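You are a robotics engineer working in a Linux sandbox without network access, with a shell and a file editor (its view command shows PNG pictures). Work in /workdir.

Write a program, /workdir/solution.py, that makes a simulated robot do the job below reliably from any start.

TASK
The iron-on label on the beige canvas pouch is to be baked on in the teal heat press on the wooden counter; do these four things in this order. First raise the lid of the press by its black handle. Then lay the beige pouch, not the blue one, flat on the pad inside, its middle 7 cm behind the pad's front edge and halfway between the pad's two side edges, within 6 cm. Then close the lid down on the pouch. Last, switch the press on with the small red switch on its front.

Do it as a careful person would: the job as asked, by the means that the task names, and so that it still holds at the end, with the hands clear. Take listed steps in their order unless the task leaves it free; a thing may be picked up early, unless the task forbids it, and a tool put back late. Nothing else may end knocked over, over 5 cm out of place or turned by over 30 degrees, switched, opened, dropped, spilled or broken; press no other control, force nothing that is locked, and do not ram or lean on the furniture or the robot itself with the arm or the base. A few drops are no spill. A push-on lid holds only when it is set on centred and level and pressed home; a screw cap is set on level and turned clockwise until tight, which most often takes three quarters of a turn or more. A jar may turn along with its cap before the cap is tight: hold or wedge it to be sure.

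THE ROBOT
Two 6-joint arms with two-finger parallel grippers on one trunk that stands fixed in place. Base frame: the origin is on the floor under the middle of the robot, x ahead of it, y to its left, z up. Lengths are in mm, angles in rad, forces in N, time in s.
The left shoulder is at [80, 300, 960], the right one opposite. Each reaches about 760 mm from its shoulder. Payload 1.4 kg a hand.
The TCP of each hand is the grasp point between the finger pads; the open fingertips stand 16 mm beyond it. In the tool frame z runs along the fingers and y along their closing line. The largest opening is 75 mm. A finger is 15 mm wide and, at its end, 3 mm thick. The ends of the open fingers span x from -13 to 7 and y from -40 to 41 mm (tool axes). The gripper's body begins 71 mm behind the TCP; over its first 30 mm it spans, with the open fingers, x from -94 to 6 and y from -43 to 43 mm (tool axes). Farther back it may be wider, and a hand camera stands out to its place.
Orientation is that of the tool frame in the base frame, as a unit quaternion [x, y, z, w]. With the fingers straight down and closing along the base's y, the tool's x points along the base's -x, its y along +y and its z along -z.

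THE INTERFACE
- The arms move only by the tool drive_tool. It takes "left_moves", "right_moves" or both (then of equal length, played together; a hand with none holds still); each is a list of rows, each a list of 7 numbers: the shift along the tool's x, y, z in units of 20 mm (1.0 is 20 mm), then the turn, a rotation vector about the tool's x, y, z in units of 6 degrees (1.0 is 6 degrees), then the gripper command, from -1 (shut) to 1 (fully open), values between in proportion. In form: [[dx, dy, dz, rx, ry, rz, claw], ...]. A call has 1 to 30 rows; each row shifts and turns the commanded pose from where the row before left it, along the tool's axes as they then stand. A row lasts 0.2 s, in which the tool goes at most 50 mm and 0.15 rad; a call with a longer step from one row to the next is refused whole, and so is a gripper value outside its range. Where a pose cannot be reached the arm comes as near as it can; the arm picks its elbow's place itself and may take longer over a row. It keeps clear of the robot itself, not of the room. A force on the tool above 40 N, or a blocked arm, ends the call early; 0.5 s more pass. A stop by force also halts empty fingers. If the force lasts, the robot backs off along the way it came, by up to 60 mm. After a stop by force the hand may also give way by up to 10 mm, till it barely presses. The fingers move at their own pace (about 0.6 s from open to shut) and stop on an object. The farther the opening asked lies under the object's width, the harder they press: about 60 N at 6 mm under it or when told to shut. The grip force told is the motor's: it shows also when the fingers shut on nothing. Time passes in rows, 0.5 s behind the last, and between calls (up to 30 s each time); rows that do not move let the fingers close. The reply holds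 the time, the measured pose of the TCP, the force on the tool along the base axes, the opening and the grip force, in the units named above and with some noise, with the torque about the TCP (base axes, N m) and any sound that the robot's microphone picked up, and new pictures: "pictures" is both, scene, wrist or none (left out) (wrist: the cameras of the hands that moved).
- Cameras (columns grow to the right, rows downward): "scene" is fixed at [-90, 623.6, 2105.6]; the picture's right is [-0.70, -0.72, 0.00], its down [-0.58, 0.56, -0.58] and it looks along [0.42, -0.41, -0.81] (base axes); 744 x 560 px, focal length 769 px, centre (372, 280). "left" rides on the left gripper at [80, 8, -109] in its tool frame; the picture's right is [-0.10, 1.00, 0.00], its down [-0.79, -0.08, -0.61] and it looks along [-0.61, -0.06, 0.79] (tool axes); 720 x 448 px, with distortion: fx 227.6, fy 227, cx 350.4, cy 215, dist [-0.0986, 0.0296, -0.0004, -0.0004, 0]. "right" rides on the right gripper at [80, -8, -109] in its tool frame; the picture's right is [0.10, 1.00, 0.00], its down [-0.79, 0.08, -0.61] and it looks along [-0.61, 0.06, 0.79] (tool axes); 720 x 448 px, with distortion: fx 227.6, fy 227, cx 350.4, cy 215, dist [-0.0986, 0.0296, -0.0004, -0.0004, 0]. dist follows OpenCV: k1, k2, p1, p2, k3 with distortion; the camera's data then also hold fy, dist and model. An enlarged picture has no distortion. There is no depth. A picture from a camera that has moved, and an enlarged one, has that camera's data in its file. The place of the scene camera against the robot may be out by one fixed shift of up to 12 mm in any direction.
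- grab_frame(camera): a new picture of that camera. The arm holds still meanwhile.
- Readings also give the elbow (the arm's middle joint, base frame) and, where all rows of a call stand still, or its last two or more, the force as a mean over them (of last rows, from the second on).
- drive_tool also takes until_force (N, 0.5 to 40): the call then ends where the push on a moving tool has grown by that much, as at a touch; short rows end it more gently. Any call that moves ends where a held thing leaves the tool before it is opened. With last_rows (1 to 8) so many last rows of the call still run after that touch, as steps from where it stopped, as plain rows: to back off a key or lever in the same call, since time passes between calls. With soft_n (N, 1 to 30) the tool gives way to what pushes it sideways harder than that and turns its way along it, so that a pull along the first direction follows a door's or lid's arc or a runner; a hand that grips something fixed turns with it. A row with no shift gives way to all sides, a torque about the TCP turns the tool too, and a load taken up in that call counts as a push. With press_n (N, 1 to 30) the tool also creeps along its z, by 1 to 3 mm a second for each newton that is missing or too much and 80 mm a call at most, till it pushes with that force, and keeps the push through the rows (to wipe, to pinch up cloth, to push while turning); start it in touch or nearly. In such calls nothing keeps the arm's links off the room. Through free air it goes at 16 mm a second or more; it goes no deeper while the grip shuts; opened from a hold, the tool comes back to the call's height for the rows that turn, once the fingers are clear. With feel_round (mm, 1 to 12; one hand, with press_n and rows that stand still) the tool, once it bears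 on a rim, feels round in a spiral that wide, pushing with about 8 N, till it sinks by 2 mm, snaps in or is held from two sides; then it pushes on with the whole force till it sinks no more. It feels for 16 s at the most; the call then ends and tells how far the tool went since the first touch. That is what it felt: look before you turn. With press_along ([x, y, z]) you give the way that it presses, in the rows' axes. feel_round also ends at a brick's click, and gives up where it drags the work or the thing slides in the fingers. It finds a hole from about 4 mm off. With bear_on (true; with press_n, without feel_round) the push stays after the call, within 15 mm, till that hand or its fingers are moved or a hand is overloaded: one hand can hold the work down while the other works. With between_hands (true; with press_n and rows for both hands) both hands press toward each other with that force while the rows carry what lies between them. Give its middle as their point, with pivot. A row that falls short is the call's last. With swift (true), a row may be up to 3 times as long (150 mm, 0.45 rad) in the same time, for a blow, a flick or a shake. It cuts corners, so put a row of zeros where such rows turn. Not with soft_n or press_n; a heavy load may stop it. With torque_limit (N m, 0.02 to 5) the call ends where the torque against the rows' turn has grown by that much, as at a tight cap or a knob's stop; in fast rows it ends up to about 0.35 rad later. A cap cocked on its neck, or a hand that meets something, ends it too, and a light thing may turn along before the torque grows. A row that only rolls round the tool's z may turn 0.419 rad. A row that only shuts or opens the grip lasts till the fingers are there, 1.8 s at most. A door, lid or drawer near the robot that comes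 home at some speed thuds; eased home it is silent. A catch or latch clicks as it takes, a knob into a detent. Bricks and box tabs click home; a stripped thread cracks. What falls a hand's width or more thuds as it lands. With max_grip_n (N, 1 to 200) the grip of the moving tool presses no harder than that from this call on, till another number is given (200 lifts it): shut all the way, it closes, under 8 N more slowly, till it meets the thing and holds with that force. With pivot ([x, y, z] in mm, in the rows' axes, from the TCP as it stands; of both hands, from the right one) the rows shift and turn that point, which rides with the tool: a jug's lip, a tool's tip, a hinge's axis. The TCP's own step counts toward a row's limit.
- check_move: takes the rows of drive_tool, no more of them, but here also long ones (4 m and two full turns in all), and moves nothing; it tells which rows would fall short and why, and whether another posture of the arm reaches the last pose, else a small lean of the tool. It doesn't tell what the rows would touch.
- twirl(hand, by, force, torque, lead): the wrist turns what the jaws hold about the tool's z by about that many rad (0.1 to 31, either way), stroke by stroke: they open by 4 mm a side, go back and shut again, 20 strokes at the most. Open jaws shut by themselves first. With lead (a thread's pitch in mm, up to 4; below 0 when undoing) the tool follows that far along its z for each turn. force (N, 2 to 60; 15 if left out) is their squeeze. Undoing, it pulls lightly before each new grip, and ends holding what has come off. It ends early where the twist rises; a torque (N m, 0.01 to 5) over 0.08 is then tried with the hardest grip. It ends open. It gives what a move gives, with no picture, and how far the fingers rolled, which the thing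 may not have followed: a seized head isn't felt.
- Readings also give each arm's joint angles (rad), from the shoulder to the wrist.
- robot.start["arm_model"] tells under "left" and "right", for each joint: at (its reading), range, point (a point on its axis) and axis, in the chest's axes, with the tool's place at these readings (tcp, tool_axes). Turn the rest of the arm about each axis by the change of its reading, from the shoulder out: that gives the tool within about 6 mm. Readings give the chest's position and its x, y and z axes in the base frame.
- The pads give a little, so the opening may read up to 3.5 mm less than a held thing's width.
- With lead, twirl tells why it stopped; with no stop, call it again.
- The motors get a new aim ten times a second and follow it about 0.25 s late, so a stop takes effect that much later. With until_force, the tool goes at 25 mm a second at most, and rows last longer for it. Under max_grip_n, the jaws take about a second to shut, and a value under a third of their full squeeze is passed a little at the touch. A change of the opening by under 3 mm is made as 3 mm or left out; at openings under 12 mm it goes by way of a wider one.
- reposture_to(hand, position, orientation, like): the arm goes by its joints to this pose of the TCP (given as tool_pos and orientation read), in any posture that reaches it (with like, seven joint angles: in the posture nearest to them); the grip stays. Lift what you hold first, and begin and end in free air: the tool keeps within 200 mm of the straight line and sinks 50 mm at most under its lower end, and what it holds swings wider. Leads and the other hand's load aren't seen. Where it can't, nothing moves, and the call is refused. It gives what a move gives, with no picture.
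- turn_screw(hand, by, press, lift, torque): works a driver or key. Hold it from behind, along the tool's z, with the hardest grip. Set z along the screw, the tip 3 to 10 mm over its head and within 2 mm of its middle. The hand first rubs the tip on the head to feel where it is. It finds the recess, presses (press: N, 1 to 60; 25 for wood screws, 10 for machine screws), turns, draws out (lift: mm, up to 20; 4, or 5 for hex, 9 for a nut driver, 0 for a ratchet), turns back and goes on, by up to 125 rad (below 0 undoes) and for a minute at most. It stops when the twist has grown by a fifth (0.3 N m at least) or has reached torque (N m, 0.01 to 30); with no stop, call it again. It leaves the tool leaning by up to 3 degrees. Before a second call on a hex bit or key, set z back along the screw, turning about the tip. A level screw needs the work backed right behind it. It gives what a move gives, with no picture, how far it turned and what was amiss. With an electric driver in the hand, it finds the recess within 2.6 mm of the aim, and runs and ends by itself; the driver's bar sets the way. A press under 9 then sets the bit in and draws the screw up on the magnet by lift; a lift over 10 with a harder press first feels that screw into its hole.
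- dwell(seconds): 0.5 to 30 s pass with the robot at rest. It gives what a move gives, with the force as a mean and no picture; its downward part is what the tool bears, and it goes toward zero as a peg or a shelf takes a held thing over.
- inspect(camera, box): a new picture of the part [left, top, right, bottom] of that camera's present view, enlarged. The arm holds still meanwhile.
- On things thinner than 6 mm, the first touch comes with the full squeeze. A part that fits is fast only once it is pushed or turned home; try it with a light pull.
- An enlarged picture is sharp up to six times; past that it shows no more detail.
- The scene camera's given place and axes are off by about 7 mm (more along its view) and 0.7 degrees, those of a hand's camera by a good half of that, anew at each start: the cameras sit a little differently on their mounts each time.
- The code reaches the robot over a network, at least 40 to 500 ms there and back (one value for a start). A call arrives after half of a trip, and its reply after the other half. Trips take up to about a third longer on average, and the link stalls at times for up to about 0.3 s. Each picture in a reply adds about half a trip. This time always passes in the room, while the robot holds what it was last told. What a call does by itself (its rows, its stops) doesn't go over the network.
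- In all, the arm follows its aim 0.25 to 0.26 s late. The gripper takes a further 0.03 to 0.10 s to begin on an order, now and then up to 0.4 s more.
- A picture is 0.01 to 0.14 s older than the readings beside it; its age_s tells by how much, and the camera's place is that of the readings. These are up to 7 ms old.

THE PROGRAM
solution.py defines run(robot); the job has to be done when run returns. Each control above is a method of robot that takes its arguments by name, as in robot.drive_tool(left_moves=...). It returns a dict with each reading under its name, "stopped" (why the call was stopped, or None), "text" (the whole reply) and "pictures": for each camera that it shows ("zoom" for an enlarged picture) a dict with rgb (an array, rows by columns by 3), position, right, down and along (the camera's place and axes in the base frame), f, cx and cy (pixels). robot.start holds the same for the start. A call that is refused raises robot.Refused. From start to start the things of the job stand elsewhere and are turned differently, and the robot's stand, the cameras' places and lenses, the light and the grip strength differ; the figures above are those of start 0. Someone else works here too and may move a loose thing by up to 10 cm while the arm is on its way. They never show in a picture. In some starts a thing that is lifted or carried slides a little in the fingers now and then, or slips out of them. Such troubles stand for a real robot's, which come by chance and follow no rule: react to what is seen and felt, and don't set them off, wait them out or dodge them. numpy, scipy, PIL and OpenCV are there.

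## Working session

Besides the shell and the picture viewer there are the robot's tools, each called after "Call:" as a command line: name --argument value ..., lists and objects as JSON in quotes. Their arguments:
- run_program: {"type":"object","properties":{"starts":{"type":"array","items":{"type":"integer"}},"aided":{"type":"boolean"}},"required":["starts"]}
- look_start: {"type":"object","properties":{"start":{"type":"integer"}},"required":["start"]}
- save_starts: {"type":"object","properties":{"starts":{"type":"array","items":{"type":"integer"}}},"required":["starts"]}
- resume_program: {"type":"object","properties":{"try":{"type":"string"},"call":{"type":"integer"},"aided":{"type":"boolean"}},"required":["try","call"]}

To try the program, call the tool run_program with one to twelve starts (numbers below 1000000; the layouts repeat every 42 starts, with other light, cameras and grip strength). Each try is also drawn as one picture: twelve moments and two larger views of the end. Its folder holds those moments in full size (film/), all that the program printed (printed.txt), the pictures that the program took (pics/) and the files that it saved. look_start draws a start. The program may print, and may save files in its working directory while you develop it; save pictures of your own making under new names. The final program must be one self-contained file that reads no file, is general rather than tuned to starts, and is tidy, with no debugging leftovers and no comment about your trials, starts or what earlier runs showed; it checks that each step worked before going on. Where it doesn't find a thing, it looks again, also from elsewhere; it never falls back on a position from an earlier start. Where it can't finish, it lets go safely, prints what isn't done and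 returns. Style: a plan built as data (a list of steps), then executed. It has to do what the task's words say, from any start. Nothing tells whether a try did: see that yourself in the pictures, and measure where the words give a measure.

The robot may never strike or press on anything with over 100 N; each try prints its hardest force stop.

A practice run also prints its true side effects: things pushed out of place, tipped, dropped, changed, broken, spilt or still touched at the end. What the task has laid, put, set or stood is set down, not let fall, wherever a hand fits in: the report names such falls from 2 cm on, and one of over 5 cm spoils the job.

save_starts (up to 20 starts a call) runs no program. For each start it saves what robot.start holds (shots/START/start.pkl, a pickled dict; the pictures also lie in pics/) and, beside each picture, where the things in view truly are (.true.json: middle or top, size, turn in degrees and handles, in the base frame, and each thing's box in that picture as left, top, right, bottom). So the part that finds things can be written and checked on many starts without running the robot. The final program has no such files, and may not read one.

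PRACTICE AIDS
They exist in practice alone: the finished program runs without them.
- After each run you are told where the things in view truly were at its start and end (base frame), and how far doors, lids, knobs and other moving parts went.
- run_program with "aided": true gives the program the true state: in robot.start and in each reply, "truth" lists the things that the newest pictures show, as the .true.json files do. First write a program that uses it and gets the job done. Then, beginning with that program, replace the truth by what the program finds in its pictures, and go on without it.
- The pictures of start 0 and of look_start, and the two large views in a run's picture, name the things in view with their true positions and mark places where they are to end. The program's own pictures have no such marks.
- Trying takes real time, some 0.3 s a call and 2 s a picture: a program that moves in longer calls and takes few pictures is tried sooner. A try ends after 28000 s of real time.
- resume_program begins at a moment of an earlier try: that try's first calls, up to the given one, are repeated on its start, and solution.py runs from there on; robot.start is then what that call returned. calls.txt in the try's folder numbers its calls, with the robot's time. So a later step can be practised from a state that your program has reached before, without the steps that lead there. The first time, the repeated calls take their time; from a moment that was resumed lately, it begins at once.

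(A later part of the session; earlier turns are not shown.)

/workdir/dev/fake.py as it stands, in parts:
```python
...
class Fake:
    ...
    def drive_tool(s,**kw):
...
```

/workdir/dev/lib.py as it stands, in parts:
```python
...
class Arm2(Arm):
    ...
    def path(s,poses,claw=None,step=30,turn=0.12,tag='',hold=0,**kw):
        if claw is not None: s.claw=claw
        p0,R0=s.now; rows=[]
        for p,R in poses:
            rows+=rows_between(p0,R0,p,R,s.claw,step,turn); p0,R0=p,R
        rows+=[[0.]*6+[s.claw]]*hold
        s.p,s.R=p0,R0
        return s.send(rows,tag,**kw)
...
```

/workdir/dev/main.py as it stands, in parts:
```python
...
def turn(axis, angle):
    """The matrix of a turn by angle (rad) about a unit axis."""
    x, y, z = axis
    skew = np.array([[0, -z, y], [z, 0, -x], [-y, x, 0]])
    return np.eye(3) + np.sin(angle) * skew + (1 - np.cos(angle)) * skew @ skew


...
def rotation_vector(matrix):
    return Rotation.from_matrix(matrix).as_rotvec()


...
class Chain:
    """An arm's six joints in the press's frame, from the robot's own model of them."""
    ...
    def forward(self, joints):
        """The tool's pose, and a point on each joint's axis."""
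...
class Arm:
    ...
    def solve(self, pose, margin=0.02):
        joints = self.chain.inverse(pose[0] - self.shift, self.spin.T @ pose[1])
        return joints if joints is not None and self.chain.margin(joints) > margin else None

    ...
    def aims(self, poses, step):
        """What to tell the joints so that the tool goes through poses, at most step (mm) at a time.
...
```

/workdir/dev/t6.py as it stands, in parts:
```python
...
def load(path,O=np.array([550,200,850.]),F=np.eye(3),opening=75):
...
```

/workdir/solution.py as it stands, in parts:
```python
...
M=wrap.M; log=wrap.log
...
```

```bash
cd /workdir; cat > dev/t8.py <<'EOF'
import sys; sys.path.insert(0,'/workdir/dev')
import pickle, numpy as np, main as M
np.set_printoptions(precision=2,suppress=True,linewidth=220)
data,chain,frame=pickle.load(open(sys.argv[1],'rb'))
def jac(q):
    (p,R),pts=chain.forward(q)
    spin=np.eye(3); ax=[]
    for a,ang in zip(chain.axes,q-chain.home):
        ax.append(spin@a); spin=spin@M.turn(a,ang)
    ax=np.array(ax); return np.hstack([np.cross(ax,p-pts)/1000,ax])  # J^T
for lam in (0,0.01,0.02,0.03,0.05,0.1):
  for wt in (1,0.3,0.1):
    A=[];b=[];At=[];bt=[]
    for d in data:
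        if d['tag']!='free': continue
        JT=jac(d['q'])*np.r_[1,1,1,wt,wt,wt]; G=np.linalg.solve(JT.T@JT+lam**2*np.eye(6),JT.T)*np.r_[1,1,1,wt,wt,wt][:,None]
        A.append(-G[:3]*d['lead']); b.append(np.array(d['F'])@frame); At.append(-G[3:]*d['lead']); bt.append(np.array(d['T'])@frame)
    A=np.vstack(A);b=np.concatenate(b);At=np.vstack(At);bt=np.concatenate(bt)
    k=np.linalg.lstsq(A,b,rcond=None)[0]; kt=np.linalg.lstsq(At,bt,rcond=None)[0]
    print(lam,wt,k,'%.2f/%.2f'%(np.std(b-A@k),np.std(b)),kt,'%.3f/%.3f'%(np.std(bt-At@kt),np.std(bt)))
for d in data[:24]: print(np.degrees(d['lead']),d['F'],d['T'])
EOF
OMP_NUM_THREADS=1 python3 dev/t8.py runs/014_start0/data.pkl; cat runs/013_start0/log.txt | cut -c1-200 | grep -v '^  *\[\]'
```

```text
0 1 [ 48.08  49.85  34.36   8.26  32.43 -13.26] 2.47/4.02 [16.56 -2.85  1.1   2.49  1.05  6.24] 0.042/0.064
0 0.3 [ 48.08  49.85  34.36   8.26  32.43 -13.26] 2.47/4.02 [16.56 -2.85  1.1   2.49  1.05  6.24] 0.042/0.064
0 0.1 [ 48.08  49.85  34.36   8.26  32.43 -13.26] 2.47/4.02 [16.56 -2.85  1.1   2.49  1.05  6.24] 0.042/0.064
0.01 1 [ 48.11  50.21  34.74   8.36  32.44 -13.22] 2.47/4.02 [16.61 -2.88  1.11  2.5   1.05  6.25] 0.042/0.064
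0.01 0.3 [ 48.14  50.39  35.01   8.49  32.48 -13.18] 2.47/4.02 [16.65 -2.9   1.13  2.52  1.05  6.27] 0.042/0.064
0.01 0.1 [ 48.5   51.83  37.35   9.55  32.94 -13.04] 2.47/4.02 [16.96 -3.06  1.23  2.65  1.08  6.38] 0.042/0.064
0.02 1 [ 48.19  51.28  35.88   8.68  32.47 -13.09] 2.47/4.02 [16.76 -2.96  1.16  2.53  1.05  6.28] 0.042/0.064
0.02 0.3 [ 48.35  51.94  36.95   9.17  32.67 -13.02] 2.47/4.02 [16.9  -3.03  1.2   2.59  1.06  6.33] 0.042/0.064
0.02 0.1 [ 50.36  56.13  45.95  13.35  35.64 -14.13] 2.46/4.02 [18.1  -3.66  1.61  3.11  1.17  6.75] 0.042/0.064
0.03 1 [ 48.32  52.99  37.78   9.21  32.54 -12.91] 2.46/4.02 [16.99 -3.1   1.23  2.57  1.05  6.33] 0.042/0.064
0.03 0.3 [ 48.76  54.27  40.15  10.32  33.11 -12.93] 2.46/4.02 [17.3  -3.26  1.33  2.71  1.08  6.44] 0.042/0.064
0.03 0.1 [ 54.2   60.1   59.42  18.92  42.81 -19.09] 2.47/4.02 [19.91 -4.65  2.25  3.83  1.36  7.3 ] 0.042/0.064
0.05 1 [ 48.82  57.87  43.84  10.93  32.94 -12.56] 2.46/4.02 [17.69 -3.53  1.46  2.71  1.06  6.48] 0.042/0.064
0.05 0.3 [ 50.51  60.18  50.28  13.96  35.34 -13.88] 2.46/4.02 [18.49 -3.99  1.75  3.07  1.15  6.77] 0.042/0.064
0.05 0.1 [ 65.09  63.71  95.54  29.13  78.5  -41.27] 2.50/4.02 [25.52 -7.8   4.45  5.99  2.01  8.93] 0.042/0.064
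0.1 1 [ 51.95  73.64  72.89  18.21  37.02 -13.9 ] 2.46/4.02 [20.36 -5.53  2.65  3.25  1.24  7.19] 0.042/0.064
0.1 0.3 [ 60.92  74.11  96.35  26.99  55.22 -28.39] 2.49/4.02 [23.46 -7.55  4.    4.53  1.69  8.24] 0.042/0.064
0.1 0.1 [ 111.29   63.43  175.96   28.58 -492.1   -28.47] 2.59/4.02 [ 50.66 -23.66  16.23  15.17   5.52  16.69] 0.042/0.064
[-0.25 -0.96 -0.06 -0.17 -0.61 -0.45] [-5.6, -2.1, -3.0] [0.04, -0.11, -0.09]
[-0.05 -0.94  0.16 -0.02 -0.31 -0.46] [-0.2, 0.7, -1.7] [-0.02, -0.09, -0.06]
[ 0.27  1.19 -1.17  0.26  0.22  0.22] [-2.1, -1.3, 0.6] [0.01, 0.09, 0.08]
[-0.26 -0.77  0.48 -0.65 -0.5  -0.69] [5.1, 2.2, 1.6] [-0.06, 0.02, -0.06]
[-0.04 -0.65  0.11 -0.42 -0.6  -0.39] [7.5, 3.4, 0.7] [-0.02, 0.12, -0.05]
[-0.16  0.93  0.24  0.13 -0.32  0.18] [0.0, 1.3, 2.1] [-0.06, 0.04, -0.02]
[ 0.51  0.45 -0.46  0.74  0.52  0.5 ] [-6.5, -4.2, -2.1] [0.06, -0.06, 0.07]
[ 0.04  0.6  -0.18  0.16 -0.22 -0.3 ] [-4.7, -0.9, 0.0] [0.03, -0.05, -0.1]
[ 0.07  0.53 -0.27 -0.38  0.04 -0.1 ] [-5.9, -2.2, -2.4] [0.01, -0.02, -0.07]
[-0.2  -0.98  0.84 -0.81 -0.49 -0.23] [7.1, 4.0, 1.7] [-0.04, 0.1, 0.03]
[ 0.12 -0.93  0.97 -1.14 -0.48  0.12] [5.9, 2.6, 1.5] [-0.03, 0.06, -0.03]
[ 0.27  0.66 -0.32  0.05  0.15 -0.18] [-5.3, -3.3, -1.1] [0.01, 0.02, 0.02]
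[-0.25 -0.94 -0.41  0.52 -0.37 -0.31] [2.2, 2.6, -1.6] [0.03, -0.13, -0.07]
[-0.16  0.91 -1.42  1.04 -0.27 -0.25] [-5.9, -0.9, -2.2] [0.03, -0.06, -0.08]
[ 0.09  0.66 -0.6   0.18 -0.13  0.04] [-5.9, -2.6, -3.3] [0.07, -0.06, 0.06]
[ 0.24  0.49 -0.06  0.07  0.31  0.17] [-6.6, -3.9, -2.4] [0.03, -0.04, 0.07]
[ 0.4   1.07 -1.02  0.77  0.36  0.25] [-9.0, -5.6, -3.3] [0.06, -0.06, 0.04]
[ 0.43 -1.16  0.29 -0.22  0.3   0.38] [6.6, 2.9, -0.5] [0.0, 0.01, 0.1]
[ 0.31 -1.04  0.84 -0.9   0.3   0.4 ] [7.5, 3.5, 2.0] [-0.03, 0.1, 0.11]
[-0.26 -0.7   0.25 -0.16 -0.38 -0.36] [7.6, 4.9, 3.1] [0.01, 0.05, -0.05]
[-0.26 -0.63 -1.01  0.79 -0.39 -0.4 ] [-0.1, 0.2, -2.7] [0.01, -0.08, -0.05]
[0.39 0.85 0.02 0.32 0.41 0.5 ] [1.4, 0.5, 2.0] [-0.05, 0.07, 0.09]
[ 0.34  0.69 -0.47  0.56  0.45  0.36] [-7.3, -6.0, -4.1] [0.05, -0.02, 0.13]
[ 0.34 -0.99  0.64 -0.6   0.36  0.27] [8.1, 3.5, 3.5] [-0.03, 0.11, 0.1]
up10 p [ 0.2 -0.5  0.4] rot [0.3 1.  0. ] F [0.2, -0.8, -4.6] T [-0.02, -0.28, 0.03] w 19.6 [0.0]
     ["left joints allow a turn about the tool's z of: [3.665, -0.349]"]
back p [ 0.3 -0.2  0.1] rot [0.3 1.  0. ] F [-2.2, -0.3, 0.8] T [-0.06, -0.06, 0.03] w 19.6 [-0.0]
     ["left joints allow a turn about the tool's z of: [3.665, -0.349]"]
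up15 p [ 0.6 -0.1  0.9] rot [ 0.4  1.8 -0. ] F [0.6, -0.7, -5.6] T [-0.11, -0.14, 0.04] w 19.6 [0.0]
     ["left joints allow a turn about the tool's z of: [3.665, -0.349]"]
back p [0.8 0.  0.7] rot [0.3 0.8 0. ] F [-1.2, 0.4, 0.7] T [0.01, 0.27, 0.06] w 19.6 [0.0]
     ["left joints allow a turn about the tool's z of: [3.665, -0.349]"]
up20 p [ 0.8 -0.1  1.9] rot [ 0.7  2.1 -0.1] F [2.8, -0.6, -6.7] T [-0.16, -0.09, 0.03] w 19.6 [0.0]
     ["left joints allow a turn about the tool's z of: [3.665, -0.349]"]
back p [0.8 0.  1.8] rot [ 0.5  1.4 -0.1] F [0.7, -0.2, -1.3] T [-0.01, 0.31, 0.06] w 19.6 [0.0]
     ["left joints allow a turn about the tool's z of: [3.665, -0.349]"]
up25 p [ 0.3 -0.2  2.9] rot [ 0.8  2.6 -0.6] F [5.9, -1.7, -9.6] T [-0.17, -0.04, -0.03] w 19.6 [0.1]
     ["left joints allow a turn about the tool's z of: [3.491, -0.349]"]
back p [ 0.3 -1.   3. ] rot [ 0.5  1.1 -0.3] F [0.3, 0.1, -3.3] T [-0.02, 0.29, -0.09] w 19.6 [0.1]
     ["left joints allow a turn about the tool's z of: [3.491, -0.349]"]
up30 p [0.3 0.4 4.7] rot [ 0.9  2.8 -0.3] F [7.4, -1.4, -11.8] T [-0.22, -0.22, -0.04] w 19.6 [0.2]
     ["left joints allow a turn about the tool's z of: [3.491, -0.349]"]
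back p [ 0.5 -0.7 -0.1] rot [0.9 1.6 0.4] F [-0.7, -0.3, -0.2] T [0.07, 0.29, 0.02] w 19.6 [-0.0]
     ["left joints allow a turn about the tool's z of: [3.665, -0.349]", 'stopped in row 3 (left hand): the arm was blocked; the commanded pose is now the measured one']
up40 p [ 1.7 -0.2  1.6] rot [ 1.5  6.  -0.4] F [2.0, 0.0, -8.2] T [-0.22, -0.11, -0.05] w 19.6 [0.1]
     ["left joints allow a turn about the tool's z of: [3.665, -0.349]"]
back p [ 1.8 -0.4  2. ] rot [ 0.7  1.1 -0. ] F [-0.9, -0.4, -0.8] T [-0.03, 0.24, -0.06] w 19.2 [0.1]
     ["left joints allow a turn about the tool's z of: [3.491, -0.349]"]
up60 p [ 1.6 -0.8  5.4] rot [ 1.5  8.  -0.7] F [9.9, -2.2, -13.7] T [-0.43, -0.19, 0.04] w 19.6 [0.4]
     ["left joints allow a turn about the tool's z of: [3.491, -0.349]"]
back p [ 1.5 -0.6 -0.6] rot [1.8 2.8 0.5] F [-0.2, 0.2, 1.0] T [0.04, 0.34, 0.04] w 19.6 [-0.0]
     ["left joints allow a turn about the tool's z of: [3.665, -0.349]", 'stopped in row 4 (left hand): the arm was blocked; the commanded pose is now the measured one']
up75 p [ 3.9 -0.8  2.6] rot [ 1.9 11.4 -0.8] F [2.9, -0.2, -12.1] T [-0.56, -0.13, 0.16] w 19.6 [0.2]
     ["left joints allow a turn about the tool's z of: [3.665, -0.349]"]
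back p [3.5 0.  4.2] rot [1.6 1.4 0.6] F [-7.7, 0.1, -2.7] T [-0.25, 0.26, 0.08] w 19.2 [0.3]
     ["left joints allow a turn about the tool's z of: [3.491, -0.349]"]
up90 p [ 7.4 -2.  55.1] rot [ 0.9  3.7 -1.9] F [23.8, -2.8, -13.1] T [-0.36, -0.22, -0.37] w 19.6 [7.4]
     ["left joints allow a turn about the tool's z of: [3.491, -0.349]"]
```

```bash
cd /workdir; cat > solution.py <<'EOF'
import sys; sys.path.insert(0,'/workdir/dev')
sys.modules.pop('main',None)
import main as M, numpy as np, pickle
from scipy.spatial.transform import Rotation as Rot
np.set_printoptions(precision=1,suppress=True,linewidth=220)
LOG=open('log.txt','w')
def log(*a): print(*a,file=LOG,flush=True)
def run(robot):
    S={'r':robot.start}
    ch=M.Chain(pickle.load(open('/workdir/shots/0/start.pkl','rb')),'left',np.zeros(3),np.eye(3))
    def q(): return np.array(S['r']['left_joint angles'])[ch.moving]
    def jac(q):
        (p,R),pts=ch.forward(q); spin=np.eye(3); ax=[]
        for a,ang in zip(ch.axes,q-ch.home):
            ax.append(spin@a); spin=spin@M.turn(a,ang)
        return np.cross(np.array(ax),p-pts)/1000
    q0=q(); (p0,R0),_=ch.forward(q0); K=np.array([80,80,80,40,10,10.]); D=[]
    log(np.degrees(q0),jac(q0)*1000)
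    def go(tag,aims,hold=2):
        rows=[]; last=ch.forward(aims[0])[0]
        for a in aims[1:]:
            p,ax=ch.forward(a)[0]
            rows.append([*(p-last[0])@last[1]/20,*np.degrees(M.rotation_vector(last[1].T@ax))/6,-1]); last=p,ax
        rows+=[[0]*6+[-1]]*hold
        r=S['r']=robot.drive_tool(left_moves=np.array(rows).tolist())
        lid=[t['now'] for t in r.get('truth') or [] if t['name']=='heat press lid']
        p,R=ch.forward(q())[0]
        D.append((tag,aims[-1],q(),r['left_contact_force'],r['left_wrist_torque']))
        log(tag,'cmd',last[0]-p0,np.degrees(M.rotation_vector(last[1]@R0.T)),'p',p-p0,'rot',np.degrees(M.rotation_vector(R@R0.T)),'F',r['left_contact_force'],'T',r['left_wrist_torque'],'w',r['left_width'],lid,
            [l[:150] for l in r['text'].split('\n') if not l.startswith(('left','right_','time_s','chest','stops so far'))])
    for F in ([0,0,3],[0,0,6],[0,0,9],[8,0,0],[-8,0,0],[0,5,0],[0,-5,0],[0,0,-6],[0,0,12]):
        a=q()+jac(q())@F/K; b=q()
        go('A %s'%F,np.linspace(b,a,8))
        go('  B',[a],3)
        go('  C',np.linspace(a,b,8))
    pickle.dump(D,open('data.pkl','wb'))
EOF
```

```text
(no output)
```

Call:
resume_program --try "009_start0" --call 15 --aided true

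```text
start 0: the program ran to its end; ended at 82 s after 27 calls; force stops 0; side effects: heat press lid is still touched; picture: runs/015_start0/film.png
truly, at the start (base frame, mm): heat press lid middle [706.0, 200.0, 957.0], turned to -0.0 degrees (shut 0.0, open 55.0); canvas pouch middle [573.0, -89.0, 853.0], turned 12.0 degrees; heat press power switch middle [539.0, 80.0, 874.0], turned to -0.0 degrees (shut 0.0, open 40.0); heat press heat dial middle [540.0, 150.0, 882.0], turned to 0.0 degrees (shut 0.0, open 180.0); tumble dryer start button middle [504.0, 465.0, 760.0], slid to -0.0 (shut 0.0, open 2.0); creased cotton square middle [680.0, -460.0, 865.0], its own corners [[552.0, -335.0, 867.0], [551.0, -583.0, 864.0], [809.0, -582.0, 865.0], [810.0, -335.0, 864.0]], 99% lying open; wool pressing mat middle [680.0, -460.0, 856.0], turned -90.0 degrees; tumble dryer power button middle [504.0, 570.0, 760.0], slid to -0.0 (shut 0.0, open 2.0); mug middle [650.0, 520.0, 897.0], turned -90.0 degrees
truly, at the end (base frame, mm): heat press lid middle [706.0, 200.0, 957.0], turned to 0.1 degrees (shut 0.0, open 55.0); canvas pouch middle [573.0, -89.0, 853.0], turned 12.0 degrees; heat press power switch middle [539.0, 80.0, 874.0], turned to -0.0 degrees (shut 0.0, open 40.0); heat press heat dial middle [540.0, 150.0, 882.0], turned to 0.0 degrees (shut 0.0, open 180.0); heat press middle [755.0, 200.0, 910.0], turned -90.0 degrees; tumble dryer start button middle [504.0, 465.0, 760.0], slid to -0.0 (shut 0.0, open 2.0); mug middle [650.0, 520.0, 897.0], turned -90.0 degrees; tumble dryer power button middle [504.0, 570.0, 760.0], slid to -0.0 (shut 0.0, open 2.0); kettle switch middle [803.0, 533.0, 888.0], turned to 0.0 degrees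 (shut 0.0, open 14.0)
truly, parts that move: heat press lid turns from 0 (shut) to 55 (open) degrees: -0 at the start, -0 to 0.1 on the way, 0.1 at the end; heat press power switch turns from 0 (shut) to 40 (open) degrees: -0 at the start, -0 to -0 on the way, -0 at the end; heat press heat dial turns from 0 (shut) to 180 (open) degrees: 0 at the start, 0 to 0 on the way, 0 at the end; tumble dryer start button slides from 0 (shut) to 2 (open) mm: -0 at the start, -0 to -0 on the way, -0 at the end; tumble dryer power button slides from 0 (shut) to 2 (open) mm: -0 at the start, -0 to -0 on the way, -0 at the end; kettle switch turns from 0 (shut) to 14 (open) degrees: 0 at the start, 0 to 0 on the way, 0 at the end
```

```bash
cd /workdir; ls runs | tail -2; cat runs/015_start0/log.txt | sed 's/\[ */[/g; s/  */ /g'
```

```text
014_start0
015_start0
[14.9 10.4 144.1 -64.5 118.2 93. ] [[-81.9 -463.1 -0. ]
 [64.3 -17.1 -448.6]
 [-186.6 49.7 -400.8]
 [2.2 -0.6 -241.3]
 [4.4 172. 0. ]
 [-0.5 2.3 43.9]]
A [0, 0, 3] cmd [1.3 -0.3 18.6] [-1.5 -2.9 -0. ] p [0.2 -0.1 1.2] rot [-0. -0.1 -0. ] F [-1.9, -0.2, -3.1] T [0.04, -0.1, 0.07] w 19.6 [0.0] []
 B cmd [1.3 -0.3 18.6] [-1.5 -2.9 -0. ] p [0.2 -0.1 1.2] rot [-0. -0.1 -0. ] F [-0.6, 0.3, -3.5] T [0.09, -0.09, 0.06] w 19.6 [0.0] []
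 C cmd [0. 0. 0.] [0. 0. 0.] p [0.5 0.8 0.2] rot [0.1 0. 0.1] F [-1.4, -0.6, 0.8] T [0.06, 0.12, 0.04] w 19.6 [-0.0] []
A [0, 0, 6] cmd [2.3 0.4 37.5] [-2.8 -5.9 0.1] p [0.3 0.3 1.5] rot [-0. 0.4 0.1] F [-1.6, 0.9, -5.3] T [0.11, 0.03, -0.02] w 19.6 [0.0] []
 B cmd [2.3 0.4 37.5] [-2.8 -5.9 0.1] p [0.3 0.3 1.5] rot [-0. 0.4 0.1] F [-2.2, 0.9, -5.0] T [0.12, 0.04, -0.05] w 19.6 [0.0] []
 C cmd [0.5 0.8 0.2] [0.1 0. 0.1] p [0.3 -0.7 -0.3] rot [0.2 0.1 -0. ] F [-1.9, 1.1, 2.7] T [0.19, 0.01, -0.01] w 19.6 [0.0] []
A [0, 0, 9] cmd [1.7 -1. 55.7] [-4.2 -8.7 -0.1] p [0.7 0.8 2.5] rot [-0.1 0.6 0.1] F [-1.5, 0.6, -7.7] T [0.13, -0.01, -0.08] w 19.6 [0.0] []
 B cmd [1.7 -1. 55.7] [-4.2 -8.7 -0.1] p [0.9 0.7 2.9] rot [-0.1 0.5 0.1] F [-1.9, 0.0, -6.8] T [0.17, 0.01, -0.07] w 19.6 [0.1] []
 C cmd [0.3 -0.7 -0.3] [0.2 0.1 -0. ] p [0.5 0.5 0. ] rot [0.2 0.3 -0. ] F [0.3, -0.6, 2.0] T [0.06, -0.13, 0.11] w 19.6 [0.0] []
A [8, 0, 0] cmd [5. 3.9 4.6] [0. -0.4 0.7] p [0.9 0.7 -0.8] rot [0.2 0.2 0.1] F [-6.8, -1.5, 2.5] T [0.16, 0.12, 0.13] w 19.6 [0.0] []
 B cmd [5. 3.9 4.6] [0. -0.4 0.7] p [0.9 0.7 -0.8] rot [0.2 0.2 0.1] F [-6.9, -1.8, 2.4] T [0.14, 0.24, 0.11] w 19.6 [-0.0] []
 C cmd [0.5 0.5 0. ] [0.2 0.3 -0. ] p [0.6 -0.2 0.6] rot [0.1 -0.1 0. ] F [-1.0, 0.0, -0.9] T [0.11, 0.01, 0.04] w 19.6 [-0.0] []
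A [-8, 0, 0] cmd [-4. -3.5 -3.8] [0.3 0.6 -0.7] p [0.1 -2. 0.5] rot [0.1 -0.1 -0.2] F [6.2, -1.1, 0.7] T [0.13, 0.12, -0.02] w 19.6 [-0.0] []
 B cmd [-4. -3.5 -3.8] [0.3 0.6 -0.7] p [0.1 -2. 0.5] rot [0.1 -0.1 -0.2] F [6.2, -0.5, 0.7] T [0.09, 0.1, 0.01] w 19.6 [-0.0] []
 C cmd [0.6 -0.2 0.6] [0.1 -0.1 0. ] p [0.6 0.5 0.5] rot [0.1 -0.1 0. ] F [-0.2, -1.4, 0.1] T [0.07, -0.23, 0.13] w 19.6 [-0.0] []
A [0, 5, 0] cmd [1.4 28.9 -0.2] [0.1 0. 6.6] p [0.8 2.5 0.4] rot [0.2 -0. 0.4] F [-0.2, -4.3, -0.5] T [0.09, -0.02, 0.02] w 19.6 [-0.0] []
 B cmd [1.4 28.9 -0.2] [0.1 0. 6.6] p [0.8 2.5 0.4] rot [0.2 -0. 0.4] F [-0.6, -4.9, -0.2] T [0.08, -0.01, -0.03] w 19.6 [-0.0] []
 C cmd [0.6 0.5 0.5] [0.1 -0.1 0. ] p [0.7 0.6 0.5] rot [0.1 -0.1 -0.1] F [-0.3, -0.5, 0.6] T [0.09, -0.02, 0.05] w 19.6 [-0.0] []
A [0, -5, 0] cmd [-2.7 -27.7 1.2] [0.2 -0.2 -6.6] p [-0. -4.2 0.4] rot [0.2 -0. -0.9] F [0.4, 3.5, 0.7] T [0.01, 0.08, -0.05] w 19.6 [-0.0] []
 B cmd [-2.7 -27.7 1.2] [0.2 -0.2 -6.6] p [-0. -4.2 0.4] rot [0.2 -0. -0.9] F [0.3, 4.4, 1.9] T [0.06, 0.09, 0.03] w 19.6 [-0.0] []
 C cmd [0.7 0.6 0.5] [0.1 -0.1 -0.1] p [0.6 0.1 0.6] rot [0.2 -0. -0.2] F [1.7, -0.2, -2.9] T [0.09, -0.17, 0.05] w 19.6 [-0.0] []
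A [0, 0, -6] cmd [-4.3 1.3 -36.3] [3.2 5.8 -0.3] p [0.5 0.5 -1.4] rot [0.5 -0.5 -0.3] F [2.0, -1.7, 5.9] T [0.12, 0.23, 0.04] w 19.6 [-0.0] []
 B cmd [-4.3 1.3 -36.3] [3.2 5.8 -0.3] p [0.5 0.5 -1.4] rot [0.5 -0.5 -0.3] F [2.3, -0.6, 5.5] T [0.1, 0.2, 0.08] w 19.6 [-0.0] []
 C cmd [0.6 0.1 0.6] [0.2 -0. -0.2] p [0.5 -0.3 0.5] rot [0.4 -0.4 -0.3] F [1.8, -1.1, 0.1] T [0.1, -0.3, -0.02] w 19.6 [-0.0] []
A [0, 0, 12] cmd [0.5 -0.2 75.1] [-5.4 -12.2 -0.6] p [1.3 0.4 3.5] rot [-0.2 0.6 -0.3] F [-4.0, 0.9, -5.7] T [0.21, 0.01, -0.1] w 19.6 [0.1] []
 B cmd [0.5 -0.2 75.1] [-5.4 -12.2 -0.6] p [1.3 0.5 3.5] rot [-0.2 0.6 -0.2] F [-2.9, 1.2, -7.0] T [0.26, 0.0, -0.11] w 19.6 [0.1] []
 C cmd [0.5 -0.3 0.5] [0.4 -0.4 -0.3] p [0.9 -0.3 0.3] rot [0.2 0.3 -0.3] F [-0.6, 0.3, 1.6] T [0.06, -0.14, 0.07] w 19.6 [0.1] []
```

```bash
cd /workdir; grep -h "^     #" runs/*/log.txt | sed 's/#[0-9]* //; s/[0-9.]\+/N/g' | sort | uniq -c | sort -rn | head -20; grep -rh "short" runs/*/printed.txt runs/*/calls.txt runs/*/log.txt 2>/dev/null | sed 's/[0-9.]\+/N/g' | sort | uniq -c | sort -rn | head; python3 -c "
import pickle; s=pickle.load(open('shots/0/start.pkl','rb')); print(s['arm_model']['left']['range'])"
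```

```text
      2      ['stopped in row N (right hand): the force on the tool passed its limit at N N (the readings are from after the stop); the commanded pose is now the measured one']
      1      ['stopped in row N (left hand): the force on the tool passed its limit at N N (the readings are from after the stop); the commanded pose is now the measured one']
      2     ['left hand out of reach, approached as far as the arm can: row N (row N: joint N at its end (N is at the shoulder); short by N mm and N rad)', "left joints allow a turn about the tool's z of: [N, -N]"]
      1     ['left hand out of reach, approached as far as the arm can: row N (row N: joint N at its end (N is at the shoulder); short by N mm and N rad)', 'stops so far: N, the hardest at N N']
      1     ["left hand out of reach, approached as far as the arm can: row N (row N: the arm can't take that pose from this posture; short by N mm and N rad)", 'stops so far: N']
[[-2.58309, 3.01942], [-1.53589, 2.05949], [0.0, 0.0], [0.03491, 3.05433], [-1.53589, 1.53589], [0.03491, 3.10669], [-2.05949, 2.05949]]
```

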